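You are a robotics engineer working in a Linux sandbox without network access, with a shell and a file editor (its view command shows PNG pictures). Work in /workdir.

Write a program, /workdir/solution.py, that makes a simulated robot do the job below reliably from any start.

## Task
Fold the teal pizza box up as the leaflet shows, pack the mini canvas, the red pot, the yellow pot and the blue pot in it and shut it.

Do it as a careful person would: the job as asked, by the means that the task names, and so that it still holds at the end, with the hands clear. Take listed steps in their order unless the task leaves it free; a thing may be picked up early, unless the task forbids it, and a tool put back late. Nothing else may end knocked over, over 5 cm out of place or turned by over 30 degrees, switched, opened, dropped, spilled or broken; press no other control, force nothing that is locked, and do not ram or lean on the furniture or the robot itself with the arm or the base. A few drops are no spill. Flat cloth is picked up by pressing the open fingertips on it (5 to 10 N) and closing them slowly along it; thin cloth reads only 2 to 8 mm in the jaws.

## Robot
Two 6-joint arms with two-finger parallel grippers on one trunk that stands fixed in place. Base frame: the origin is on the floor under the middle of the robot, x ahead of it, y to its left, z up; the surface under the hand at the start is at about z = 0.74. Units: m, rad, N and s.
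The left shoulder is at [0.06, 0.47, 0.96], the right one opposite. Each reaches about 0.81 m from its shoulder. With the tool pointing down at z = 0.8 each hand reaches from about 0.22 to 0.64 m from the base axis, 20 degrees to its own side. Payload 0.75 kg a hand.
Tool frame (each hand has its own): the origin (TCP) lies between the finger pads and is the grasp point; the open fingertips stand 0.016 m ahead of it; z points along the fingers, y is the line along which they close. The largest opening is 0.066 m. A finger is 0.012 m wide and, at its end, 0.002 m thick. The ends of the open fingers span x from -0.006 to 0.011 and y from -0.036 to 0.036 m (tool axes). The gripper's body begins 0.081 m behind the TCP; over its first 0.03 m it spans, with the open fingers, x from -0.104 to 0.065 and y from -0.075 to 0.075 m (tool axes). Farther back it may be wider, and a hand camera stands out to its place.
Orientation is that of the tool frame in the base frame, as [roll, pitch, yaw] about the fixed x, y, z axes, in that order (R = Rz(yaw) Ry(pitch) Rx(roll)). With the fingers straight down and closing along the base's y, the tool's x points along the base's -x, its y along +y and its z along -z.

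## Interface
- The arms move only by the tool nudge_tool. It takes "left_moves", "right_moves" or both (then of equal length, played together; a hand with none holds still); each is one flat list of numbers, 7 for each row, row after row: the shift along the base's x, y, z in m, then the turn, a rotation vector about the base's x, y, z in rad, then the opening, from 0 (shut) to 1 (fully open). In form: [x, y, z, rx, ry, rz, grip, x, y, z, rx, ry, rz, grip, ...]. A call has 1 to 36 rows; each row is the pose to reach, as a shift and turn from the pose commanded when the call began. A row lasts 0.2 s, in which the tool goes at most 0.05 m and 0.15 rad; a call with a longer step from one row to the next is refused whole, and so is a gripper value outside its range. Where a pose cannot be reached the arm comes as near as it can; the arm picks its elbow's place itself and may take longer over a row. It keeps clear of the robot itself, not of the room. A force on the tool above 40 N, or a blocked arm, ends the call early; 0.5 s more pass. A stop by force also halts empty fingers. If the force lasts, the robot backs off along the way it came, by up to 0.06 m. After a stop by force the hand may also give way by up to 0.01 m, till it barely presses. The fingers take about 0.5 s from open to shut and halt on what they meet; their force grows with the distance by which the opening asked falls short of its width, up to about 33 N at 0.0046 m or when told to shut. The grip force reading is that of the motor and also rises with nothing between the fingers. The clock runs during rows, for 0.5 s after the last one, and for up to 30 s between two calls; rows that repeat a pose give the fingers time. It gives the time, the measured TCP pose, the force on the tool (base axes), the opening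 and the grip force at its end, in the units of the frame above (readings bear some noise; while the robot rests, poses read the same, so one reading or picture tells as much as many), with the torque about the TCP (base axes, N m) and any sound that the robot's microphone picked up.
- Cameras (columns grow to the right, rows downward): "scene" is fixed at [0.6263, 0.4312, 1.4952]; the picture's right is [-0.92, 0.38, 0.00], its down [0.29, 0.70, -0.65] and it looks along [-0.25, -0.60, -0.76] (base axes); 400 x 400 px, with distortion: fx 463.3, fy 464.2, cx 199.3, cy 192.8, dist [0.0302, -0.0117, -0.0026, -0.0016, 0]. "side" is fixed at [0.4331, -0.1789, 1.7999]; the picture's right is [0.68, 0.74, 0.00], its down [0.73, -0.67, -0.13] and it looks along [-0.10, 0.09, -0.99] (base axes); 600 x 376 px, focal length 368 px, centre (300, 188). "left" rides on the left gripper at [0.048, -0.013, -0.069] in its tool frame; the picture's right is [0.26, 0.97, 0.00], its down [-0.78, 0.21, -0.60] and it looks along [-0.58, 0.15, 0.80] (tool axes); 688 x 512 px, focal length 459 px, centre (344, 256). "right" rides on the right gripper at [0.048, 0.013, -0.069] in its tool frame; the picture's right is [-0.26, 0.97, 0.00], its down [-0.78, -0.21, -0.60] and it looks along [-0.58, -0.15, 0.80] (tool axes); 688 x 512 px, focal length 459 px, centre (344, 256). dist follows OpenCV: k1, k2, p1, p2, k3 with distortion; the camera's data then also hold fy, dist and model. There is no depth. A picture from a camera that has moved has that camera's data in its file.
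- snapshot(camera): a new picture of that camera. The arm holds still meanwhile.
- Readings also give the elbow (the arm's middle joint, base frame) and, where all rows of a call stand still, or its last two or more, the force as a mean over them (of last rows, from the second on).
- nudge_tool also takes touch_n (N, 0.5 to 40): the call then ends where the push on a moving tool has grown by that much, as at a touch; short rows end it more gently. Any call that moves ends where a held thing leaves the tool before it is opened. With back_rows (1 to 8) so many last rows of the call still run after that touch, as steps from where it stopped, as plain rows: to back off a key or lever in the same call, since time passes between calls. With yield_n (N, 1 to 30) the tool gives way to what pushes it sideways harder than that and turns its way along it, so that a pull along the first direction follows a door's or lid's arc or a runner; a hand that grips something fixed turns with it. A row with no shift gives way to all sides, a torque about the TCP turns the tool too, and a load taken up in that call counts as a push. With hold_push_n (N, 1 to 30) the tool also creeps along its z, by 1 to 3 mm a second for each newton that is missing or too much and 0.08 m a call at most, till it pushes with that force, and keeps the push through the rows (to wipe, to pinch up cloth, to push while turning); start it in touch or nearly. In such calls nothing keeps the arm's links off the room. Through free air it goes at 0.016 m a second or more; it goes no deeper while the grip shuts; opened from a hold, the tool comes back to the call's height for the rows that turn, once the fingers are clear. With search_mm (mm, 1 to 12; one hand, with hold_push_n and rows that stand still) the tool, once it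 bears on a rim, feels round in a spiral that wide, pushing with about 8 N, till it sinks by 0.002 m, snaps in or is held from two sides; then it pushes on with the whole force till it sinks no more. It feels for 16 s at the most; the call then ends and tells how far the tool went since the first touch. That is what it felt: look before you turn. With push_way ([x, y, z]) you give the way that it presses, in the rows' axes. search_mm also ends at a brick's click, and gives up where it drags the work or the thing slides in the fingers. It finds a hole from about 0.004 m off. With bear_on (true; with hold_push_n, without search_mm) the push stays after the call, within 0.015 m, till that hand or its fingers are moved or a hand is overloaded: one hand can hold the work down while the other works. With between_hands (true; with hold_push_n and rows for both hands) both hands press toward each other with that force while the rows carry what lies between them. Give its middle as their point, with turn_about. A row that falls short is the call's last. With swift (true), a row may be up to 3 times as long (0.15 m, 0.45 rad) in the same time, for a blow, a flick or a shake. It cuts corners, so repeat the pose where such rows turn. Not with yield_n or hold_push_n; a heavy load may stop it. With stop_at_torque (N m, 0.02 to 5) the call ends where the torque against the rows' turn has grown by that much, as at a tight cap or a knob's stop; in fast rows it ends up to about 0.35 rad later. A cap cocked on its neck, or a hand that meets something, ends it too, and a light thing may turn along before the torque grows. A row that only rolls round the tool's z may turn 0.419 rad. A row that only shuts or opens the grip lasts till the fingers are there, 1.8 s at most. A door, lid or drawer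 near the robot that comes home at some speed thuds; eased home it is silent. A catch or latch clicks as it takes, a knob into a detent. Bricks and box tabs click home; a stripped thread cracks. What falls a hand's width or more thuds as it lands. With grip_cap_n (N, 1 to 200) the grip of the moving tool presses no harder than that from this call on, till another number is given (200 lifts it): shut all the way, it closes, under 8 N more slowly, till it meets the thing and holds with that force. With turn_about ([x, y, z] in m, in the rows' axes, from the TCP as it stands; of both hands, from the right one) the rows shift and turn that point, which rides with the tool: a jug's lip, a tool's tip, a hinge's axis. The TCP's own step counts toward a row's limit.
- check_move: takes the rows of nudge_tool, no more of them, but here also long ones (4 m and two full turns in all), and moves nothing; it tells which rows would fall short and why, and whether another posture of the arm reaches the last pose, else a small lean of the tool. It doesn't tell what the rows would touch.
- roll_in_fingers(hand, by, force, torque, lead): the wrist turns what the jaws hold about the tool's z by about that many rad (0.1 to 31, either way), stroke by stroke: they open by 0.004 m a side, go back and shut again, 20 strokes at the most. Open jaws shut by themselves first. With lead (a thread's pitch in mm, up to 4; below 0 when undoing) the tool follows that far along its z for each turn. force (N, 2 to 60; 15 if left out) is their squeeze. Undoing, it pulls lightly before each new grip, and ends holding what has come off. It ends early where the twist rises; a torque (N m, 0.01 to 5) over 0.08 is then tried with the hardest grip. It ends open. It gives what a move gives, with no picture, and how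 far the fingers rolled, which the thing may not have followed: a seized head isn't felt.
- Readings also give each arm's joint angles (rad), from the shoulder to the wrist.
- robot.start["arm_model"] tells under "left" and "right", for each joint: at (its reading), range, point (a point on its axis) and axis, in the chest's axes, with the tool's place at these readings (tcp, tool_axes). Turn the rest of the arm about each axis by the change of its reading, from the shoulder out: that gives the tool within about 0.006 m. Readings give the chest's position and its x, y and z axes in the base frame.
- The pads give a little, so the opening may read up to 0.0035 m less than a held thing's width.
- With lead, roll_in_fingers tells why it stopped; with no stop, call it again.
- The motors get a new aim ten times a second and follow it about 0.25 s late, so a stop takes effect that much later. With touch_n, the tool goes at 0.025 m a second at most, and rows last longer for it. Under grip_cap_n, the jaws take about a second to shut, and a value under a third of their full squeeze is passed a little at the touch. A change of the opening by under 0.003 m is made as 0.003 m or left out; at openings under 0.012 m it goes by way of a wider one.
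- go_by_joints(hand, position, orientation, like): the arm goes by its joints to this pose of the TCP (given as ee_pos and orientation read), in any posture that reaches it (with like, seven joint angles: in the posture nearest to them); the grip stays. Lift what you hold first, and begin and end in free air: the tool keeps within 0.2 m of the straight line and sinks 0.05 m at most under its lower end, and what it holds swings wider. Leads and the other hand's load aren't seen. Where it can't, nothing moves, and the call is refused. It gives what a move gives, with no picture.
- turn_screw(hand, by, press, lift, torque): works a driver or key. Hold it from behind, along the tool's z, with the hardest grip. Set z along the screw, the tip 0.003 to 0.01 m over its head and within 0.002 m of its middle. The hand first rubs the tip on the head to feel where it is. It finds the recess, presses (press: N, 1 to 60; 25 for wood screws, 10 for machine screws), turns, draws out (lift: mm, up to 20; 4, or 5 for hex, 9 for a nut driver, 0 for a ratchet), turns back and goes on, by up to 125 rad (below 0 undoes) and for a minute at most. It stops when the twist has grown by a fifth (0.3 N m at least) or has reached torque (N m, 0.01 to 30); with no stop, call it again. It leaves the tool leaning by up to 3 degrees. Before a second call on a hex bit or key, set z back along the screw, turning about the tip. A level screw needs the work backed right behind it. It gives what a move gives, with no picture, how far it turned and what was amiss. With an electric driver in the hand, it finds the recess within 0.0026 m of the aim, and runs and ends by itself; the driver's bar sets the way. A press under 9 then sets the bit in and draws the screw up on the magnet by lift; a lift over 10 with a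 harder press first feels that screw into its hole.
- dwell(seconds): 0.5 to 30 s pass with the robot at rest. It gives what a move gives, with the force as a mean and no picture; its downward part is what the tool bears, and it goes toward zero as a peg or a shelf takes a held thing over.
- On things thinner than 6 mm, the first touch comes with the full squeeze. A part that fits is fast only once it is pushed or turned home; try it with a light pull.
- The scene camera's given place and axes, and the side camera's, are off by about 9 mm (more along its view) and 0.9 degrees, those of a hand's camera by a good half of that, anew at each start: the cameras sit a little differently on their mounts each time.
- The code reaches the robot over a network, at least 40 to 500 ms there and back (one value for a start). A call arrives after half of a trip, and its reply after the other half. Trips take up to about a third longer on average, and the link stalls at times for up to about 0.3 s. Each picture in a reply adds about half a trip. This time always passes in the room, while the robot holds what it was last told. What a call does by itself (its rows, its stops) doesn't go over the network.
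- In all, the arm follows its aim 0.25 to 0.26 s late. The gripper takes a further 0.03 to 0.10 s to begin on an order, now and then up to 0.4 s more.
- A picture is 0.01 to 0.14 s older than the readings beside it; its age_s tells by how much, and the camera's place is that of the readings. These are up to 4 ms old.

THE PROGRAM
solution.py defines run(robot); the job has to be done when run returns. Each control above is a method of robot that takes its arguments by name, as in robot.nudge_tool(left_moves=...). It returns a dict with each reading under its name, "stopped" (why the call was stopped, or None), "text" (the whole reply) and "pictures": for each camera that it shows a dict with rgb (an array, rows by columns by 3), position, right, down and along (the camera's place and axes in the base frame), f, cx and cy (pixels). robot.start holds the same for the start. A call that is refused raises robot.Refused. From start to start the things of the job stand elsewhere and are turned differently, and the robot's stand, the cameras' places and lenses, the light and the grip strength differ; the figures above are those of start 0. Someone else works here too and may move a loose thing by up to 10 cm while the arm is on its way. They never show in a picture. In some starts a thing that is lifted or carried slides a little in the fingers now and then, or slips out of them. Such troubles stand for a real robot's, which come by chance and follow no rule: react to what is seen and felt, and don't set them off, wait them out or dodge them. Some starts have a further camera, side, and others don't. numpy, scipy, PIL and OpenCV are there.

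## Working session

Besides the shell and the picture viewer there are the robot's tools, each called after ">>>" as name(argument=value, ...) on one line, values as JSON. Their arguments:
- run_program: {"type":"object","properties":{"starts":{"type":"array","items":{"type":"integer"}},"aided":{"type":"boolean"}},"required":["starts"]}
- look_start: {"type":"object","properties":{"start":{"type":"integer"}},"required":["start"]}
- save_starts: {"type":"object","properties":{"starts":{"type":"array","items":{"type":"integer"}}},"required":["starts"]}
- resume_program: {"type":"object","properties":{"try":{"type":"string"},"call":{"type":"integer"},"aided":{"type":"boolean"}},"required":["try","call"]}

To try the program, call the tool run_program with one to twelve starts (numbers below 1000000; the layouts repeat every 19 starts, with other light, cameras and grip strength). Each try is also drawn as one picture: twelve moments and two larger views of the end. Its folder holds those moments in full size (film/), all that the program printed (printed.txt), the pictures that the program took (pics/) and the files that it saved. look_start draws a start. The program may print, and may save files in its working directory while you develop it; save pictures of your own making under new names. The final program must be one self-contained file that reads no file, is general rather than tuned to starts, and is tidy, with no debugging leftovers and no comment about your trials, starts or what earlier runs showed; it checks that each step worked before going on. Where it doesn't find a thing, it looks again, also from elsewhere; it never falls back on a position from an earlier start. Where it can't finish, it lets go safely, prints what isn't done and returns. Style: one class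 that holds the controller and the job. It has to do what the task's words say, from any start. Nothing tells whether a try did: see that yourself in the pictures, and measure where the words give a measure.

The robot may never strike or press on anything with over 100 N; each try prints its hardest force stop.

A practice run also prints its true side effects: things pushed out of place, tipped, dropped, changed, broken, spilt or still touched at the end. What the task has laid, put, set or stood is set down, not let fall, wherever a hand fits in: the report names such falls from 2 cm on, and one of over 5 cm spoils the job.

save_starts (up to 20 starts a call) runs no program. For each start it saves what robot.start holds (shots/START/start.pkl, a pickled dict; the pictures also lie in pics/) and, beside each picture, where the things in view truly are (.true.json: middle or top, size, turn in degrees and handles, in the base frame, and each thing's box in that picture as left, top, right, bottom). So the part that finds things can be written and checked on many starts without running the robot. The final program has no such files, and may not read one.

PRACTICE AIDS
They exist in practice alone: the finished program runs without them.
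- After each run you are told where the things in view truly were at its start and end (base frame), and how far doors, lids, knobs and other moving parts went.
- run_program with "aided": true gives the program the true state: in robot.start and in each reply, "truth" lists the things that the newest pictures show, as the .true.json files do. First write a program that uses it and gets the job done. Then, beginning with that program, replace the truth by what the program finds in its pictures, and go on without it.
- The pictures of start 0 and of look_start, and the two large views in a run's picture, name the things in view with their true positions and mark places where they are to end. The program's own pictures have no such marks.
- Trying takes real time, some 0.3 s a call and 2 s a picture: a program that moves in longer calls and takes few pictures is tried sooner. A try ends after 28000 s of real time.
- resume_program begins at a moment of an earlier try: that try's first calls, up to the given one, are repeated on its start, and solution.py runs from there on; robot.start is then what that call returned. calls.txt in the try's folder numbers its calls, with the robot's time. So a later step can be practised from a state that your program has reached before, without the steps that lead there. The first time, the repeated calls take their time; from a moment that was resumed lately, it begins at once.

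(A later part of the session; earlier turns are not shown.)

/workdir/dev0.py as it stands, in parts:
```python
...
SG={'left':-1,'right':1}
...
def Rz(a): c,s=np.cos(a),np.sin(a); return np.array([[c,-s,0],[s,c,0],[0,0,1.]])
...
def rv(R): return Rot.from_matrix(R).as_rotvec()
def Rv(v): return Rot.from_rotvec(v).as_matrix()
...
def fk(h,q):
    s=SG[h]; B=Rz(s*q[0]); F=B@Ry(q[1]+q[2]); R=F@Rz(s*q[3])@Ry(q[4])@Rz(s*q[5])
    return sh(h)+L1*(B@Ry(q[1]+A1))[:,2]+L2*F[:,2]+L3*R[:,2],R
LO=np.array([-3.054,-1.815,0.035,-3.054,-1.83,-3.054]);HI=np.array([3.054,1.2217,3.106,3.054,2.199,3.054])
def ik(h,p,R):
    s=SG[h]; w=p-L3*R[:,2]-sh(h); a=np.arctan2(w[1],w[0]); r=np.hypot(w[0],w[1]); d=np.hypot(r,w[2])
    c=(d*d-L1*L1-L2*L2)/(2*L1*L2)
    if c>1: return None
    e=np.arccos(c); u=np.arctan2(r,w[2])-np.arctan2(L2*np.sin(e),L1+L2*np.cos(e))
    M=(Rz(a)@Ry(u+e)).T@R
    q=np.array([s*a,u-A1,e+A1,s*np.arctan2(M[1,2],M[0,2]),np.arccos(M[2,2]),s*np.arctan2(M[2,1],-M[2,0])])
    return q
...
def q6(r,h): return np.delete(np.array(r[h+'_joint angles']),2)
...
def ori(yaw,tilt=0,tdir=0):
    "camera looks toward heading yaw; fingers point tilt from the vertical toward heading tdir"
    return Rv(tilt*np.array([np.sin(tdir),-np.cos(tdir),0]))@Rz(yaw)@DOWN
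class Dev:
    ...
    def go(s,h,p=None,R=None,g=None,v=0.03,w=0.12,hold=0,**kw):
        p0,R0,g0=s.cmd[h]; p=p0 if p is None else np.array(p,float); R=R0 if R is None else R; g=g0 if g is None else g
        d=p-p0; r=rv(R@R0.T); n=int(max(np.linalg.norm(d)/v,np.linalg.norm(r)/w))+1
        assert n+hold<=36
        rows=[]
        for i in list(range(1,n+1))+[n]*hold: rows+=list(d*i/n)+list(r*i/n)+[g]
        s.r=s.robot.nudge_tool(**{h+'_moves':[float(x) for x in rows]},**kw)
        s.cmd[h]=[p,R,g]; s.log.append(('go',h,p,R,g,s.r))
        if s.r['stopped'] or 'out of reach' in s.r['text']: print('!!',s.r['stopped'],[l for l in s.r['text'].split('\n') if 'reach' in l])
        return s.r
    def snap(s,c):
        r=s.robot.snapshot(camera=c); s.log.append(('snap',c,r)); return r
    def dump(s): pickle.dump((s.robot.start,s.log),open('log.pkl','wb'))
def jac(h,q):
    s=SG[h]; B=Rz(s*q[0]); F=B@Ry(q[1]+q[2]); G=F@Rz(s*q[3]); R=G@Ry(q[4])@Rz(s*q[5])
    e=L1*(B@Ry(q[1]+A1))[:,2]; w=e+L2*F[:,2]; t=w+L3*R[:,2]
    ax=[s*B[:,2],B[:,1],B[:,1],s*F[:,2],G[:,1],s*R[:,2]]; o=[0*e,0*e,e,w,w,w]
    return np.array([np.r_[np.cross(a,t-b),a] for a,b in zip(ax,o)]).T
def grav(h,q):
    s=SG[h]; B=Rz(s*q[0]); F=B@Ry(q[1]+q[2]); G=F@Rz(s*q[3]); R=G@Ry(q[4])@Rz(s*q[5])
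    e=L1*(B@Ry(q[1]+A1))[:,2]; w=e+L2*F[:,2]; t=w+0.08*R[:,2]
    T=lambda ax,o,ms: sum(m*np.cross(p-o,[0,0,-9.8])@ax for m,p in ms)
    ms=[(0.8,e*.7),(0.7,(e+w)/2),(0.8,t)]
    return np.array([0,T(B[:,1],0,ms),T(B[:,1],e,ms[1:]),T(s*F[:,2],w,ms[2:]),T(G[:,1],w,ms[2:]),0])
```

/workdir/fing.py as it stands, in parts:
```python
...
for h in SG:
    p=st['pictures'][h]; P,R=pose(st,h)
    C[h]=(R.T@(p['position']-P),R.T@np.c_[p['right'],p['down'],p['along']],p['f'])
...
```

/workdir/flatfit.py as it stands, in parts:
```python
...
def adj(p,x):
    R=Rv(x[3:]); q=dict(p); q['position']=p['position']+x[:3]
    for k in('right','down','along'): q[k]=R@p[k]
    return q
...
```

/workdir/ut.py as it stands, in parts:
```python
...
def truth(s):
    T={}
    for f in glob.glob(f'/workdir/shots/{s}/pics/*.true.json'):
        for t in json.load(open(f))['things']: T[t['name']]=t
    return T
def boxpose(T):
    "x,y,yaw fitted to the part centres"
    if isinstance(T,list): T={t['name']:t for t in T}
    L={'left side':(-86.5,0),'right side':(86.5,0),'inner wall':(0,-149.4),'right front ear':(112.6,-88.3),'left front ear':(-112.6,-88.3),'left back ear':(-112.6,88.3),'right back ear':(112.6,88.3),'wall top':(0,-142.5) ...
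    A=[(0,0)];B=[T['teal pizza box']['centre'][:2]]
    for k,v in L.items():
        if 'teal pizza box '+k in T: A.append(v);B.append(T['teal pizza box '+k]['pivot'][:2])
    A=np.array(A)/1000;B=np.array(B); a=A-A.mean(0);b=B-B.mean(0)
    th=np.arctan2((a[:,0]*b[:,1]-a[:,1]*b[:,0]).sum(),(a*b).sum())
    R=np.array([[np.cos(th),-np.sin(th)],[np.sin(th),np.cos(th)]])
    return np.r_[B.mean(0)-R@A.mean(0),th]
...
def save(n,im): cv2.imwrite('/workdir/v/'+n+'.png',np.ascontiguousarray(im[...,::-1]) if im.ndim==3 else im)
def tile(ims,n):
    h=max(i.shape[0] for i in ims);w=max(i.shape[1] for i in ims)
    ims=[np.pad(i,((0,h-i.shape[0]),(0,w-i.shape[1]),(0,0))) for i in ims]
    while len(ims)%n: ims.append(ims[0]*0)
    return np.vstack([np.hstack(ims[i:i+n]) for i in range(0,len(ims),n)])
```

```bash
cd /workdir
cat > fric.py <<'EOF'
from ut import *
from dev0 import *
rows=[]
for run in('004_start17','004_start6'):
  st,log=pickle.load(open(f'runs/{run}/log.pkl','rb'))
  for a,b in zip(log,log[1:]):
    if b[0]=='gbj': continue
    h=b[1]; qc=ik(h,b[2],b[3]); q=q6(b[-1],h); qa=q6(a[-1],h)
    if b[0]=='dwell':
        if run=='004_start17': print('dwell',((q-qa)*1000).round())
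        continue
    r=b[-1]; F=np.r_[r.get(h+'_wrist_force',r.get(h+'_mean force')),r[h+'_torque']]
    rows.append((SG[h],qc,q,q-qa,grav(h,q),F,jac(h,q)))
S,QC,Q,DQ,G,F,J=[np.array(x) for x in zip(*rows)]
D=(Q-QC)*1000
for j in range(6):
    for s in(1,-1):
        m=DQ[:,j]*s>0.003
        A=np.c_[np.ones(m.sum()),G[m,j],abs(G[m,j])*(j in(3,4)),abs(DQ[m,j])*10,S[m]]; c=np.linalg.lstsq(A,D[m,j])[0]
        print('  j',j,s,m.sum(),'mean',D[m,j].mean().round(1),'sd',D[m,j].std().round(1),'fit',c.round(1),(A@c-D[m,j]).std().round(1),'g',G[:,j].min().round(2),G[:,j].max().round(2))
# how the force reading relates to the joint lag
T=np.einsum('nij,ni->nj',J,F)
for j in range(6):
    A=np.c_[D/1000,G[:,1:5],np.ones(len(D))]; c=np.linalg.lstsq(A,T[:,j])[0]; print(j,c.round(2),(A@c-T[:,j]).std().round(3),T[:,j].std().round(3))
print(np.c_[DQ[10:30,1:3]*1000,D[10:30,1:3],G[10:30,1:3]].round(1))
EOF
python3 fric.py
```

```text
dwell [ 2.  2. -2.  0.  0. -2.]
dwell [ 2.  0.  2. -3.  2.  0.]
dwell [ 2. -2.  1.  0.  0.  4.]
dwell [0. 2. 2. 0. 1. 0.]
dwell [ 0.  0. -2.  0.  2.  0.]
dwell [ 1.  0. -5.  0.  5.  0.]
dwell [ 0.  0. -2.  0.  1.  0.]
dwell [ 0.  2.  2. -5. -2.  2.]
dwell [ 0.  0. -4.  0.  0. -2.]
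dwell [ 0.  0. -4.  0.  0.  0.]
  j 0 1 82 mean -5.2 sd 2.2 fit [-6.3  0.   0.   5.4 -0.2] 2.1 g 0.0 0.0
  j 0 -1 71 mean 4.8 sd 2.0 fit [ 5.7  0.   0.  -3.7  0. ] 1.9 g 0.0 0.0
  j 1 1 54 mean 6.7 sd 5.1 fit [  1.2   1.3   0.  -11.1  -0.1] 4.0 g 3.15 8.19
  j 1 -1 61 mean 25.0 sd 7.3 fit [ 6.5  3.3 -0.  10.7  0.6] 3.8 g 3.15 8.19
  j 2 1 74 mean 1.4 sd 3.1 fit [-5.9  2.4 -0.   2.1 -0.8] 2.9 g 2.49 3.32
  j 2 -1 60 mean 15.6 sd 4.5 fit [ 1.3  4.2 -0.   8.3  1.5] 4.1 g 2.49 3.32
  j 3 1 93 mean -2.4 sd 3.8 fit [-2.3  9.7  4.5 -2.1 -0.1] 3.6 g -0.19 0.2
  j 3 -1 85 mean 1.9 sd 4.9 fit [  3.   18.6 -11.9  -1.   -0.2] 4.3 g -0.19 0.2
  j 4 1 100 mean -1.2 sd 3.6 fit [-1.5 15.2  3.  -2.2  0.6] 3.1 g -0.16 0.2
  j 4 -1 80 mean 3.2 sd 3.7 fit [ 2.  18.1 -4.2  2.8 -0.4] 3.3 g -0.16 0.2
  j 5 1 96 mean -5.3 sd 5.1 fit [-7.5  0.   0.  10.3 -0.6] 4.9 g 0.0 0.0
  j 5 -1 87 mean 3.9 sd 4.8 fit [ 3.9 -0.   0.   0.1  1.4] 4.6 g 0.0 0.0
0 [ 40.82  -4.48   2.66 -17.88   9.12  -9.59   0.01  -0.04  -0.1   -0.8    0.08] 0.421 0.485
1 [ -4.84  87.36 108.99 -15.35  48.89   2.85  -0.16  -0.3    0.68  -0.5   -0.36] 0.446 1.124
2 [ -1.91 -51.69 224.93 -25.77 144.22  11.48   0.17  -0.39   0.84  -2.02  -0.95] 0.76 1.996
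3 [17.56  1.06  3.04 19.93  3.96 10.29  0.01  0.08 -0.09 -0.16 -0.33] 0.166 0.203
4 [  4.91 -64.4  103.18 -12.64  87.77   3.17   0.18  -0.14   0.24  -1.13  -0.56] 0.404 1.175
5 [-0.87 -0.1  -0.07 14.01  0.18 14.22  0.    0.02 -0.16 -0.02 -0.05] 0.051 0.101
[[  2.   -4.   32.    6.5   7.4   3. ]
 [  0.    0.   13.1  14.5   7.4   3. ]
 [  5.    0.    9.5   5.5   7.4   3. ]
 [  0.  -35.   10.8  10.8   7.4   3.1]
 [  0.    0.   28.9  13.    7.5   3.1]
 [  0.    9.   18.5   0.4   7.4   3.1]
 [-15.    2.   34.2  14.4   7.4   3.1]
 [  0.   40.   14.7   1.1   7.3   3. ]
 [ 24.  -40.    4.7  20.3   7.5   3. ]
 [ 11.   33.    9.    2.2   7.4   2.9]
 [  2.   -5.   25.4   6.    8.1   3.1]
 [  5.   12.   10.    6.    8.    3.1]
 [ -7.    2.   38.2   1.6   8.    3.1]
 [ -2.  -38.   19.   18.1   8.1   3.2]
 [  0.    8.   21.2   0.8   8.1   3.2]
 [  0.   16.   22.1   4.6   8.1   3.1]
 [ 11.    0.    9.    5.6   8.1   3.1]
 [  1.    0.   23.9   9.6   8.1   3.1]
 [ -1.  -14.   31.5  17.3   8.1   3.2]
 [ -2.    4.   37.5   3.2   8.1   3.1]]
```

```bash
cd /workdir
cat > cal17.py <<'EOF'
from flatfit import *
from dev0 import *
from scipy.optimize import least_squares
out=pickle.load(open('v/cal17.pkl','rb'))
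TIPC={'left':([-6.9,1.1,4.85],[-7.2,-2,-6.4]),'right':([2.6,-1,7.35],[-2.5,7.6,7.0])}
res_={}
for h in SG:
    O=[o for o in out if o[0]==h]
    cp=np.array([.048,.0126*SG[h],-.07])+np.array(TIPC[h][0])/1000
    s=SG[h]; M=Rv(np.array(TIPC[h][1])/1000)@np.array([[-.2556*s,.9668,0],[-.7757,-.205*s,-.5968],[-.5768,-.1527*s,.8024]]).T
    def res(x):
        r=[]
        for _,rd,c,s_,sd,m in O:
            t=adj(rd['pictures'][h],c); R=np.c_[t['right'],t['down'],t['along']]@M.T
            tip=t['position']+R@([.0038,0,.0125]-cp)
            P2,R2=fk(h,q6(rd,h)+x[:6])
            r.append(np.r_[(tip-P2-R2@x[6:9]-x[9:12])*1000,np.degrees(rv(R@(R2@Rv(x[12:15])).T))*2])
        return np.r_[np.ravel(r),x*10]
    o=least_squares(res,np.zeros(15),loss='soft_l1'); print(h,o.x*1000,o.fun[:-15].reshape(-1,6).std(0)); res_[h]=o.x
pickle.dump(res_,open('v/c17.pkl','wb'))
EOF
python3 cal17.py
cat > dev1.py <<'EOF'
from dev0 import *
import ut,time
def hom(p,R): T=np.eye(4); T[:3,:3]=R; T[:3,3]=p; return T
class D1:
    def __init__(s,robot,state=None):
        s.robot=robot; s.r=robot.start; s.log=[]; s.cal=pickle.load(open('/workdir/v/c17.pkl','rb'))
        s.cmd={};s.goal={};s.dir={};s.grip={h:1.0 for h in SG}; s.bias={h:np.zeros(6) for h in SG}; s.tr={}; s.n=0
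        if state: s.__dict__.update(pickle.load(open(state,'rb')))
        s.upd(s.r)
    def keep(s,name):
        pickle.dump({k:getattr(s,k) for k in('cmd','goal','dir','grip','bias','tr')},open(name+'.pkl','wb')); print('KEEP',name,'calls',s.n)
    def upd(s,r):
        if 'left_ee_pos' in r: s.r=r
        for t in r.get('truth',[]): s.tr[t['name'].replace('teal pizza box ','')]=t
        s.seen=[t['name'].replace('teal pizza box ','') for t in r.get('truth',[])]
    def call(s,f,**kw):
        r=getattr(s.robot,f)(**kw); s.n+=1; s.upd(r)
        if r.get('stopped') or 'out of reach' in r['text'] or 'sound' in r['text'] or 'heard' in r['text']: print('!!',r['stopped'],[l for l in r['text'].split('\n') if 'reach' in l or 'sound' in l or 'heard' in l])
        return r
    def tip(s,h,q=None):
        x=s.cal[h]; p,R=fk(h,(q6(s.r,h) if q is None else q)+x[:6]); return p+R@x[6:9]+x[9:12],R@Rv(x[12:15])
    def joints(s,h,p,R):
        x=s.cal[h]; R=R@Rv(-x[12:15]); q=ik(h,p-R@x[6:9]-x[9:12],R)
        assert q is not None,('unreachable',h,p)
        q=q-x[:6]; assert (q>LO).all() and (q<HI).all(),('limit',h,p,q)
        return q
    def band(s,h,q):
        g=grav(h,q)
        return np.array([0,3.9+2.3*g[1],2.9*g[2],14*g[3],17*g[4]+.5,0])/1000,np.array([5,3.5+1.1*abs(g[1]),7.5,2.5,2.3,4.6])/1000
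    def jump(s,h,p,R):
        q=s.joints(h,np.array(p),R); c,b=s.band(h,q); P,Q=fk(h,q-c)
        s.call('go_by_joints',hand=h,position=[float(x) for x in P],orientation=[float(x) for x in Rot.from_matrix(Q).as_euler('xyz')])
        s.cmd[h]=(P,Q); s.goal[h]=(np.array(p),R); s.dir[h]=np.zeros(6); s.bias[h]*=0
    def send(s,cm,**kw):
        n=max(len(v) for v in cm.values())
        for k in range(0,n,36):
            a={}
            for h,v in cm.items():
                v=(v+[v[-1]]*(n-len(v)))[k:k+36]; P,Q=s.cmd[h]
                a[h+'_moves']=[float(x) for p,R,g in v for x in(*(p-P),*rv(R@Q.T),g)]
                s.cmd[h]=v[-1][:2]; s.grip[h]=v[-1][2]
            s.call('nudge_tool',**a,**kw)
    def path(s,v=0.025,w=0.1,hold=0,kw={},**ways):
        "ways: hand -> list of (p,R,grip); equal lengths are played together"
        ways={h:(x if isinstance(x,list) else [x]) for h,x in ways.items()}; cm={h:[] for h in ways}
        for k in range(len(next(iter(ways.values())))):
            seg={}
            for h,x in ways.items():
                p,R,g=(list(x[k])+[None]*2)[:3]; p0,R0=s.goal[h]; g0=cm[h][-1][2] if cm[h] else s.grip[h]
                seg[h]=(p0,R0,g0,p0 if p is None else np.array(p,float),R0 if R is None else R,g0 if g is None else g)
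            n=max(int(max(np.linalg.norm(a[3]-a[0])/v,np.linalg.norm(rv(a[4]@a[1].T))/w,abs(a[5]-a[2])/.35)-1e-6)+1 for a in seg.values())
            for h,(p0,R0,g0,p,R,g) in seg.items():
                q0=s.joints(h,p0,R0); r=rv(R@R0.T)
                for i in range(1,n+1):
                    q=s.joints(h,p0+(p-p0)*i/n,Rv(r*i/n)@R0); d=np.clip(s.dir[h]+(q-q0)/0.001,-1,1)
                    s.bias[h]=s.bias[h]*np.exp(-abs(q-q0)/0.05)*(d*s.dir[h]>0); s.dir[h]=d; q0=q
                    c,b=s.band(h,q); cm[h].append((*fk(h,q-c+b*d+s.bias[h]),g0+(g-g0)*i/n))
                s.goal[h]=(p,R)
        s.send({h:x+[x[-1]]*hold for h,x in cm.items()},**kw)
    def settle(s,*hs,n=2,tol=0.0012):
        for k in range(n):
            cm={}
            for h in hs:
                if np.linalg.norm(s.tip(h)[0]-s.goal[h][0])<tol: continue
                q=s.joints(h,*s.goal[h]); e=q-q6(s.r,h); m=abs(e)>0.0015; same=e*s.dir[h]>0.9*abs(e)
                s.bias[h]=np.where(m,np.where(same,s.bias[h]+e,0),s.bias[h]); s.dir[h]=np.where(m,np.sign(e),s.dir[h])
                c,b=s.band(h,q); cm[h]=[(*fk(h,q-c+b*s.dir[h]+s.bias[h]),s.grip[h])]
            if cm: s.send(cm)
    def box(s):
        t=s.tr['teal pizza box']; return np.array(t['centre'][:2]+[0.74]),Rz(np.radians(t['yaw']))
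    def show(s,tag,*hs,parts=()):
        c,B=s.box(); t=s.tr['teal pizza box']
        o=f"{s.n:3d} {tag:10s}"
        for h in hs:
            p=s.tip(h)[0]; o+=f" {h[0]} tip{(B.T@(p-c)*1000).round(1)} err{(B.T@(p-s.goal[h][0])*1000).round(1)} o{s.r[h+'_opening']*1000:.0f}"
        print(o,'|',t['centre'],t['yaw'],t['tilt'],{k:(s.tr[k]['now'] if k in s.seen else None) for k in parts})
    def snap(s,c):
        r=s.call('snapshot',camera=c); s.log.append((c,dict(s.r,pictures=r['pictures'],truth=r.get('truth')),{h:s.tip(h) for h in SG})); return r
    def dump(s): pickle.dump(s.log,open('log.pkl','wb'))
EOF
cat > solution.py <<'EOF'
import sys; sys.path.insert(0,'/workdir')
from dev1 import *
def run(robot):
    d=D1(robot); bp=ut.boxpose(ut.truth(17)); c=np.r_[bp[:2],0.74]; B=Rz(bp[2]); a=bp[2]
    W=lambda *p: c+B@np.array(p)/1000
    rad=np.radians
    d.jump('left',W(10,-75,60),ori(a+rad(90),rad(40),a+rad(100)))
    Rr=ori(a-rad(90),rad(12),a+np.pi)
    out=np.sign(Rr[:,1]@B[:,0])*Rr[:,1]*0.033
    d.jump('right',W(145,40,60)-out,Rr)
    d.path(left=(W(10,-75,10),None,0.),right=(W(145,40,8)-out,None,1.)); d.show('pre','left','right'); d.settle('left','right'); d.show('pre','left','right')
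    d.snap('scene'); d.snap('right'); d.keep('s0')
    for z in (6,4,2,0,-2,-4,-6):
        d.path(left=(W(10,-75,z+1),),right=(W(145,40,z-1 if z>-3 else -3)-out,)); d.show('z%d'%z,'left','right')
    d.snap('right'); d.snap('left'); d.keep('s1')
    P=['right side']
    for x,z in [(140,-3),(136,-3),(133,-3),(132,1),(132,4),(131,8),(130,12),(128,17),(124,22),(118,28),(110,30),(100,32),(92,32)]:
        d.path(right=(W(x,40,z)-out,),v=0.005); d.show(f'{x},{z}','right',parts=P)
        if z in(4,12,28): d.snap('right')
    d.path(right=(W(140,40,32)-out,),v=0.01); d.show('back','right',parts=P); d.snap('right'); d.snap('scene')
    d.dump()
EOF
```

```text
left [ 20.4657   4.0078  -4.4136 -76.4096  19.9492   7.5557   3.5754  -0.5784  13.249    2.2497  -5.7961  -1.882   -0.1309  -0.8784  -7.5558] [0.6983 0.7148 0.9185 0.4161 0.5241 0.4333]
right [ -4.6256   7.4739   0.085   26.55    21.6483 -12.4665   3.5479   0.09    14.2386   7.3463  -2.6805   2.3221   9.2139  -2.963  -12.4665] [0.6796 0.7925 1.1808 0.4195 0.5892 0.3291]
```

>>> run_program(starts=[17], aided=true)

```text
start 17: the program ran to its end; ended at 26 s after 35 calls; force stops 0; side effects: kit box is still touched; picture: runs/005_start17/film.png
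truly, at the start (base frame, m): teal pizza box middle [0.408, -0.032, 0.741], turned 177.0 degrees; mini canvas middle [0.551, 0.341, 0.749], turned -136.0 degrees; teal pizza box inside top [0.408, -0.034, 0.743], turned 177.0 degrees; red pot middle [0.433, 0.311, 0.75], turned -96.0 degrees; yellow pot middle [0.379, 0.222, 0.75], turned -60.0 degrees; blue pot middle [0.285, 0.218, 0.75], turned -122.0 degrees; teal pizza box right side middle [0.296, -0.026, 0.741], turned to 0.0 degrees (shut 90.0, open 0.0); teal pizza box right back ear middle [0.289, -0.142, 0.741], turned to 0.0 degrees (shut 90.0, open 0.0); teal pizza box right front ear middle [0.303, 0.091, 0.741], turned to -0.0 degrees (shut 90.0, open 0.0); teal pizza box back wall middle [0.401, -0.15, 0.741], turned to -0.0 degrees (shut 90.0, open 0.0); teal pizza box front wall middle [0.415, 0.085, 0.741], turned to -0.0 degrees (shut 90.0, open 0.0); teal pizza box wall top middle [0.416, 0.113, 0.741], turned to -0.0 degrees (shut 90.0, open 0.0); teal pizza box inner wall middle [0.418, 0.142, 0.741], turned to 0.0 degrees (shut 90.0, open 0.0); teal pizza box right lid wing middle [0.292, -0.259, 0.741], turned to 0.0 degrees (shut 90.0, open 0.0); teal pizza box left side middle [0.52, -0.039, 0.741], turned to 0.0 degrees (shut 90.0, open 0.0); teal pizza box lid middle [0.394, -0.261, 0.741], turned to 0.0 degrees (shut 90.0, open 0.0)
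truly, at the end (base frame, m): teal pizza box middle [0.412, -0.038, 0.741], turned 177.0 degrees; mini canvas middle [0.551, 0.341, 0.749], turned -136.0 degrees; teal pizza box inside top [0.412, -0.04, 0.743], turned 177.0 degrees; red pot middle [0.433, 0.311, 0.75], turned -96.0 degrees; yellow pot middle [0.379, 0.222, 0.75], turned -60.0 degrees; blue pot middle [0.285, 0.218, 0.75], turned -122.0 degrees; teal pizza box front wall middle [0.419, 0.079, 0.742], turned to 0.0 degrees (shut 90.0, open 0.0); teal pizza box right side middle [0.3, -0.032, 0.741], turned to 0.0 degrees (shut 90.0, open 0.0); teal pizza box wall top middle [0.421, 0.108, 0.742], turned to -0.0 degrees (shut 90.0, open 0.0); teal pizza box inner wall middle [0.422, 0.136, 0.742], turned to -0.0 degrees (shut 90.0, open 0.0); teal pizza box right back ear middle [0.293, -0.148, 0.742], turned to 0.0 degrees (shut 90.0, open 0.0); teal pizza box right front ear middle [0.307, 0.086, 0.742], turned to 0.0 degrees (shut 90.0, open 0.0); teal pizza box left front ear middle [0.531, 0.072, 0.742], turned to 0.0 degrees (shut 90.0, open 0.0); teal pizza box left side middle [0.524, -0.045, 0.742], turned to 0.1 degrees (shut 90.0, open 0.0); teal pizza box back wall middle [0.405, -0.155, 0.741], turned to 0.0 degrees (shut 90.0, open 0.0); teal pizza box right lid wing middle [0.296, -0.264, 0.742], turned to 0.0 degrees (shut 90.0, open 0.0)
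truly, parts that move: teal pizza box right side turns from 90 (shut) to 0 (open) degrees: 0 at the start, 0 to 0 on the way, 0 at the end; teal pizza box right back ear turns from 90 (shut) to 0 (open) degrees: 0 at the start, 0 to 0 on the way, 0 at the end; teal pizza box right front ear turns from 90 (shut) to 0 (open) degrees: -0 at the start, -0 to -0 on the way, 0 at the end; teal pizza box back wall turns from 90 (shut) to 0 (open) degrees: -0 at the start, -0 to -0 on the way, 0 at the end; teal pizza box front wall turns from 90 (shut) to 0 (open) degrees: -0 at the start, -0 to -0 on the way, 0 at the end; teal pizza box wall top turns from 90 (shut) to 0 (open) degrees: -0 at the start, -0 to -0 on the way, -0 at the end; teal pizza box inner wall turns from 90 (shut) to 0 (open) degrees: 0 at the start, 0 to 0 on the way, -0 at the end; teal pizza box right lid wing turns from 90 (shut) to 0 (open) degrees: 0 at the start, 0 to 0 on the way, 0 at the end
 tip[  9.4 -75.4   7.5] err[-1.4  1.2  2.5] o0 r tip[115.3  37.2  10.8] err[ 1.  -0.5  0.9] o66 | [0.409, -0.034, 0.741] 177.0 0 {}
 10 z2         l tip[ 10.4 -74.8   7.1] err[-1.8  1.6  4.1] o0 r tip[114.7  39.    9.4] err[ 1.1 -0.8  1.5] o66 | [0.409, -0.034, 0.741] 176.0 0 {}
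 11 z0         l tip[ 10.  -75.3   6.5] err[-2.2  2.1  5.5] o0 r tip[114.6  38.4   8.5] err[ 1.  -0.3  2.6] o66 | [0.409, -0.035, 0.741] 176.0 0 {}
 12 z-2        l tip[ 10.5 -75.1   6.8] err[-2.8  3.2  7.8] o0 r tip[115.2  37.2   8.8] err[ 0.5 -0.7  4.9] o66 | [0.41, -0.036, 0.741] 176.0 0 {}
 13 z-4        l tip[ 10.4 -74.6   6.4] err[-2.9  3.7  9.4] o0 r tip[115.2  37.2   8.8] err[ 0.5 -0.7  4.9] o66 | [0.41, -0.036, 0.741] 176.0 0 {}
 14 z-6        l tip[  9.7 -74.7   6.6] err[-3.7  4.6 11.6] o0 r tip[115.8  35.8   8.9] err[ 1.1 -1.   5. ] o66 | [0.41, -0.037, 0.741] 176.0 0 {}
KEEP s1 calls 16
 17 140,-3     r tip[116.5  36.2   8.7] err[ 5.8 -0.7  4.9] o66 | [0.411, -0.037, 0.741] 176.0 0 {'right side': 0.0}
 18 136,-3     r tip[116.5  35.4   8.7] err[ 9.7 -1.4  4.8] o66 | [0.411, -0.037, 0.741] 176.0 0 {'right side': 0.0}
 19 133,-3     r tip[116.2  34.8   8.8] err[12.4 -1.   4.9] o66 | [0.411, -0.038, 0.741] 176.0 0 {'right side': 0.0}
 20 132,1      r tip[105.5  34.    9.9] err[1.1 0.  2. ] o66 | [0.412, -0.038, 0.741] 177.0 0 {'right side': 0.0}
 21 132,4      r tip[105.7  34.9   9.9] err[ 1.3  0.8 -1. ] o66 | [0.412, -0.038, 0.741] 177.0 0 {'right side': 0.0}
 23 131,8      r tip[103.8  35.4  14. ] err[ 0.3  1.4 -0.8] o66 | [0.412, -0.038, 0.741] 177.0 0 {'right side': 0.0}
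 24 130,12     r tip[103.8  34.9  17.9] err[ 1.4  0.9 -1. ] o66 | [0.412, -0.038, 0.741] 177.0 0 {'right side': 0.0}
 26 128,17     r tip[100.9  34.1  24.1] err[0.4 0.1 0.2] o66 | [0.412, -0.038, 0.741] 177.0 0 {'right side': 0.0}
 27 124,22     r tip[96.5 35.4 28.6] err[ 0.   1.3 -0.2] o66 | [0.412, -0.038, 0.741] 177.0 0 {'right side': 0.0}
 28 118,28     r tip[90.8 35.8 34. ] err[ 0.4  1.7 -0.8] o66 | [0.412, -0.038, 0.741] 177.0 0 {'right side': 0.0}
 30 110,30     r tip[82.5 34.9 36.9] err[ 0.   0.8 -0. ] o66 | [0.412, -0.038, 0.741] 177.0 0 {'right side': 0.0}
 31 100,32     r tip[72.7 35.4 38.8] err[ 0.3  1.2 -0.1] o66 | [0.412, -0.038, 0.741] 177.0 0 {'right side': 0.0}
 32 92,32      r tip[64.8 34.6 39.1] err[0.4 0.3 0.2] o66 | [0.412, -0.038, 0.741] 177.0 0 {'right side': 0.0}
 33 back       r tip[112.6  33.4  38.7] err[ 0.2 -0.5 -0.1] o66 | [0.412, -0.038, 0.741] 177.0 0 {'right side': 0.0}
```

```bash
cd /workdir; cat > sv.py <<'EOF'
import sys,glob,os
from ut import *
r=sorted(glob.glob('/workdir/runs/*'))[-1] if len(sys.argv)<2 or sys.argv[1]=='-' else glob.glob('/workdir/runs/'+sys.argv[1]+'*')[0]
F=[f for f in sorted(glob.glob(r+'/pics/*.png')) if not os.path.basename(f).startswith('000')]
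if len(sys.argv)>2: F=eval('F['+sys.argv[2]+']')
n=3 if len(F)<=6 else 4 if len(F)<=16 else 5; w=1500//n
I=[]
for f in F:
    im=cv2.imread(f)[...,::-1]; im=(255*(im/255)**0.7).astype(np.uint8)
    k=min(w/im.shape[1],w*.75/im.shape[0]); im=cv2.resize(im,None,fx=k,fy=k,interpolation=cv2.INTER_AREA)
    cv2.putText(im,os.path.basename(f)[:-4],(3,14),0,0.5,(255,255,0),1); I.append(im)
save('a',tile(I,n)); print(r)
EOF
python3 sv.py; head -4 runs/005*/printed.txt
```

```text
/workdir/runs/005_start17
  3 pre        l tip[  9.1 -75.5  10.7] err[-0.6 -0.9  0.7] o0 r tip[111.4  41.3  15.1] err[-1.7  1.6  0.2] o66 | [0.408, -0.032, 0.741] 177.0 0 {}
  5 pre        l tip[ 10.1 -74.6   9.7] err[ 0.4  0.  -0.3] o0 r tip[114.8  40.7  13.2] err[ 1.6  1.  -1.6] o66 | [0.408, -0.032, 0.741] 177.0 0 {}
KEEP s0 calls 7
  8 z6         l tip[ 10.  -74.8   7. ] err[ 0.3 -0.1  0. ] o0 r tip[114.4  39.8  12.1] err[1.3 0.  0.2] o66 | [0.408, -0.032, 0.741] 177.0 0 {}
```

View /workdir/v/a.png

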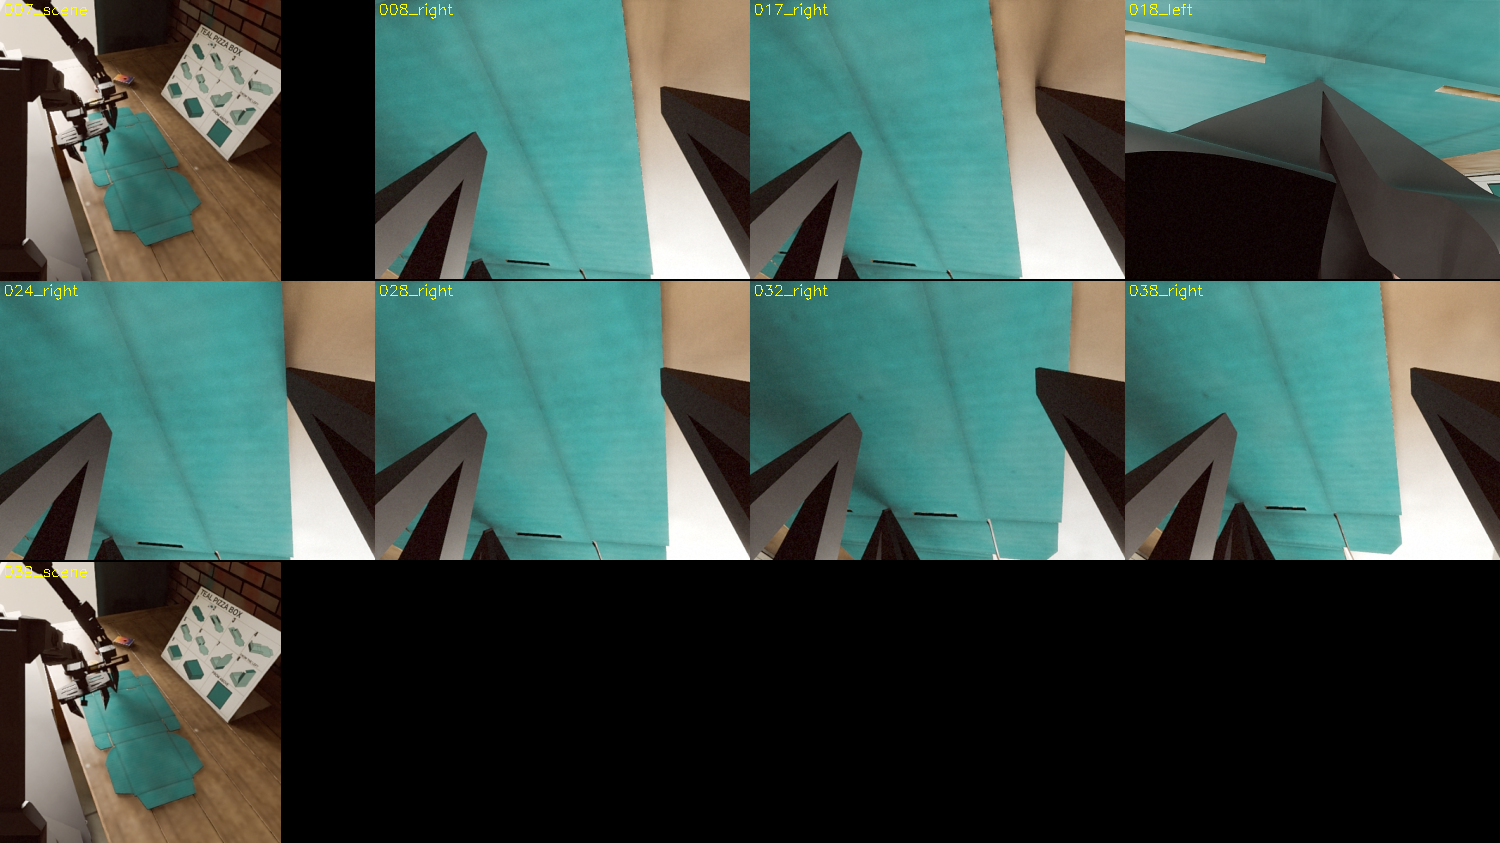

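```bash
cd /workdir; cat > solution.py <<'EOF'
import sys; sys.path.insert(0,'/workdir')
from dev1 import *
def run(robot):
    d=D1(robot,'/workdir/runs/005_start17/s1.pkl'); d.snap('right'); c,B=d.box()
    W=lambda *p: c+B@np.array(p)/1000
    Rr=d.goal['right'][1]
    out=np.sign(Rr[:,1]@B[:,0])*Rr[:,1]*0.033
    P=['right side']
    for x,z in [(142,1),(137,1),(133,1),(129,1),(125,1),(125,3),(125,5),(125,8),(125,12),(124,17),(120,22),(114,28),(106,30),(96,32),(86,32)]:
        d.path(right=(W(x,36,z)-out,),v=0.005); d.show(f'{x},{z}','right',parts=P)
        if z in(5,12,28): d.snap('right')
    d.path(right=(W(140,40,32)-out,),v=0.01); d.show('back','right',parts=P); d.snap('right'); d.snap('scene')
    d.dump()
EOF
```

```text
(no output)
```

>>> resume_program(try="005_start17", call=16, aided=true)

```text
start 17: the program ran to its end; ended at 28 s after 22 calls; force stops 0; side effects: kit box is still touched; picture: runs/006_start17/film.png
truly, at the start (base frame, m): teal pizza box middle [0.408, -0.032, 0.741], turned 177.0 degrees; mini canvas middle [0.551, 0.341, 0.749], turned -136.0 degrees; teal pizza box inside top [0.408, -0.034, 0.743], turned 177.0 degrees; red pot middle [0.433, 0.311, 0.75], turned -96.0 degrees; yellow pot middle [0.379, 0.222, 0.75], turned -60.0 degrees; blue pot middle [0.285, 0.218, 0.75], turned -122.0 degrees; teal pizza box right side middle [0.296, -0.026, 0.741], turned to 0.0 degrees (shut 90.0, open 0.0); teal pizza box right back ear middle [0.289, -0.142, 0.741], turned to 0.0 degrees (shut 90.0, open 0.0); teal pizza box right front ear middle [0.303, 0.091, 0.741], turned to -0.0 degrees (shut 90.0, open 0.0); teal pizza box back wall middle [0.401, -0.15, 0.741], turned to -0.0 degrees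 (shut 90.0, open 0.0); teal pizza box front wall middle [0.415, 0.085, 0.741], turned to -0.0 degrees (shut 90.0, open 0.0); teal pizza box wall top middle [0.416, 0.113, 0.741], turned to -0.0 degrees (shut 90.0, open 0.0); teal pizza box inner wall middle [0.418, 0.142, 0.741], turned to 0.0 degrees (shut 90.0, open 0.0); teal pizza box right lid wing middle [0.292, -0.259, 0.741], turned to 0.0 degrees (shut 90.0, open 0.0); teal pizza box left side middle [0.52, -0.039, 0.741], turned to 0.0 degrees (shut 90.0, open 0.0); teal pizza box lid middle [0.394, -0.261, 0.741], turned to 0.0 degrees (shut 90.0, open 0.0)
truly, at the end (base frame, m): teal pizza box middle [0.414, -0.038, 0.742], turned 177.0 degrees; mini canvas middle [0.551, 0.341, 0.749], turned -136.0 degrees; teal pizza box inside top [0.414, -0.04, 0.743], turned 177.0 degrees; red pot middle [0.433, 0.311, 0.75], turned -96.0 degrees; yellow pot middle [0.379, 0.222, 0.75], turned -60.0 degrees; blue pot middle [0.285, 0.218, 0.75], turned -122.0 degrees; teal pizza box front wall middle [0.42, 0.079, 0.742], turned to 0.1 degrees (shut 90.0, open 0.0); teal pizza box right side middle [0.302, -0.032, 0.742], turned to 1.1 degrees (shut 90.0, open 0.0); teal pizza box wall top middle [0.421, 0.108, 0.742], turned to -0.0 degrees (shut 90.0, open 0.0); teal pizza box inner wall middle [0.423, 0.136, 0.742], turned to -0.0 degrees (shut 90.0, open 0.0); teal pizza box right back ear middle [0.296, -0.149, 0.742], turned to -0.0 degrees (shut 90.0, open 0.0); teal pizza box right front ear middle [0.308, 0.085, 0.742], turned to 0.0 degrees (shut 90.0, open 0.0); teal pizza box left front ear middle [0.532, 0.074, 0.742], turned to 0.0 degrees (shut 90.0, open 0.0); teal pizza box left side middle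 [0.526, -0.044, 0.742], turned to 0.0 degrees (shut 90.0, open 0.0); teal pizza box back wall middle [0.408, -0.155, 0.742], turned to -0.0 degrees (shut 90.0, open 0.0); teal pizza box right lid wing middle [0.3, -0.265, 0.741], turned to 0.0 degrees (shut 90.0, open 0.0)
truly, parts that move: teal pizza box right side turns from 90 (shut) to 0 (open) degrees: 0 at the start, 0 to 1.9 on the way, 1.1 at the end; teal pizza box right back ear turns from 90 (shut) to 0 (open) degrees: 0 at the start, 0 to 0 on the way, -0 at the end; teal pizza box right front ear turns from 90 (shut) to 0 (open) degrees: -0 at the start, -0 to -0 on the way, 0 at the end; teal pizza box back wall turns from 90 (shut) to 0 (open) degrees: -0 at the start, -0.1 to -0 on the way, -0 at the end; teal pizza box front wall turns from 90 (shut) to 0 (open) degrees: -0 at the start, -0 to 0.1 on the way, 0.1 at the end; teal pizza box wall top turns from 90 (shut) to 0 (open) degrees: -0 at the start, -0 to -0 on the way, -0 at the end; teal pizza box inner wall turns from 90 (shut) to 0 (open) degrees: 0 at the start, 0 to 0 on the way, -0 at the end; teal pizza box right lid wing turns from 90 (shut) to 0 (open) degrees: 0 at the start, 0 to 0 on the way, 0 at the end
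  2 142,1      r tip[109.2  33.9  12.5] err[-1.6 -1.8  4.7] o66 | [0.411, -0.037, 0.741] 176.0 0 {'right side': 0.0}
  3 137,1      r tip[105.5  36.7   8.3] err[-0.3  2.   0.4] o66 | [0.411, -0.038, 0.741] 176.0 0 {'right side': 0.0}
  4 133,1      r tip[104.5  36.    8.9] err[2.7 1.3 1. ] o66 | [0.411, -0.038, 0.741] 176.0 0 {'right side': 0.0}
  5 129,1      r tip[104.9  35.5   8.3] err[7.1 0.8 0.4] o66 | [0.411, -0.038, 0.741] 176.0 0 {'right side': 0.0}
  6 125,1      r tip[104.8  35.1   8.4] err[11.   0.4  0.5] o66 | [0.411, -0.038, 0.741] 176.0 0 {'right side': 0.0}
  7 125,3      r tip[104.3  33.9   9. ] err[ 7.9  0.7 -0.8] o66 | [0.413, -0.038, 0.741] 177.0 0 {'right side': 0.7}
  8 125,5      r tip[104.3  34.4   9.5] err[ 7.9  1.2 -2.4] o66 | [0.413, -0.038, 0.741] 177.0 0 {'right side': 1.3}
 10 125,8      r tip[103.9  33.9  10.9] err[ 7.5  0.7 -4. ] o66 | [0.413, -0.038, 0.742] 177.0 0 {'right side': 1.9}
 11 125,12     r tip[97.2 34.5 17.7] err[-0.2  1.3 -1.1] o66 | [0.414, -0.038, 0.742] 177.0 0 {'right side': 1.1}
 13 124,17     r tip[96.6 34.3 23.4] err[ 0.2  1.  -0.5] o66 | [0.414, -0.038, 0.742] 177.0 0 {'right side': 1.1}
 14 120,22     r tip[92.4 34.6 27.7] err[ 0.   1.3 -1.1] o66 | [0.414, -0.038, 0.742] 177.0 0 {'right side': 1.1}
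 15 114,28     r tip[87.5 34.3 34. ] err[ 1.1  0.9 -0.9] o66 | [0.414, -0.038, 0.742] 177.0 0 {'right side': 1.1}
 17 106,30     r tip[78.1 34.9 36.8] err[-0.3  1.4 -0. ] o66 | [0.414, -0.038, 0.742] 177.0 0 {'right side': 1.1}
 18 96,32      r tip[69.8 34.1 39.9] err[1.4 0.3 1.1] o66 | [0.414, -0.038, 0.742] 177.0 0 {'right side': 1.1}
 19 86,32      r tip[58.7 34.8 38.7] err[ 0.4  0.9 -0.1] o66 | [0.414, -0.038, 0.742] 177.0 0 {'right side': 1.1}
 20 back       r tip[112.1  37.   38.3] err[-0.4  0.  -0.6] o66 | [0.414, -0.038, 0.742] 177.0 0 {'right side': 1.1}
```

```bash
cd /workdir; tail -3 runs/006*/calls.txt; python3 - <<'EOF'
s=open('dev1.py').read()
s=s.replace("""        if state: s.__dict__.update(pickle.load(open(state,'rb')))
""","""        s.states={}
        if state:
            import glob; s.__dict__.update(pickle.load(open(glob.glob(f'/workdir/runs/{state[0]:03d}*/states.pkl')[0],'rb'))[state[1]]); s.n=state[1]
""")
s=s.replace("""    def call(s,f,**kw):
""","""    def store(s):
        import copy; s.states[s.n]=copy.deepcopy({k:getattr(s,k) for k in('cmd','goal','dir','grip','bias','tr')}); pickle.dump(s.states,open('states.pkl','wb'))
    def call(s,f,**kw):
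""")
s=s.replace("""        c,B=s.box(); t=s.tr['teal pizza box']
""","""        c,B=s.box(); t=s.tr['teal pizza box']; s.store()
""")
s=s.replace("""s.log.append((c,dict(""","""s.store(); s.log.append((c,dict(""")
open('dev1.py','w').write(s)
import pickle
pickle.dump({16:pickle.load(open('runs/005_start17/s1.pkl','rb'))},open('runs/005_start17/states.pkl','wb'))
EOF
cat > solution.py <<'EOF'
import sys; sys.path.insert(0,'/workdir')
from dev1 import *
def run(robot):
    d=D1(robot,(5,16)); d.snap('right'); c,B=d.box()
    W=lambda *p: c+B@np.array(p)/1000
    Rr=d.goal['right'][1]
    out=np.sign(Rr[:,1]@B[:,0])*Rr[:,1]*0.033
    P=['right side']
    for k in range(3):
        for x,z in [(142,4),(141,0),(132,0),(118,1),(118,4),(118,7),(118,10)]:
            d.path(right=(W(x,36,z)-out,),v=0.005); d.show(f'{x},{z}','right',parts=P)
        d.snap('right')
        if d.tr['right side']['now']>5: break
    for x,z in [(118,17),(116,22),(112,28),(104,30),(96,32),(86,32)]:
        d.path(right=(W(x,36,z)-out,),v=0.005); d.show(f'{x},{z}','right',parts=P)
    d.path(right=(W(140,40,32)-out,),v=0.01); d.show('back','right',parts=P); d.snap('right'); d.snap('scene')
    d.dump()
EOF
```

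```text
36 27.5 s nudge_tool
37 27.6 s snapshot
38 27.6 s snapshot
```

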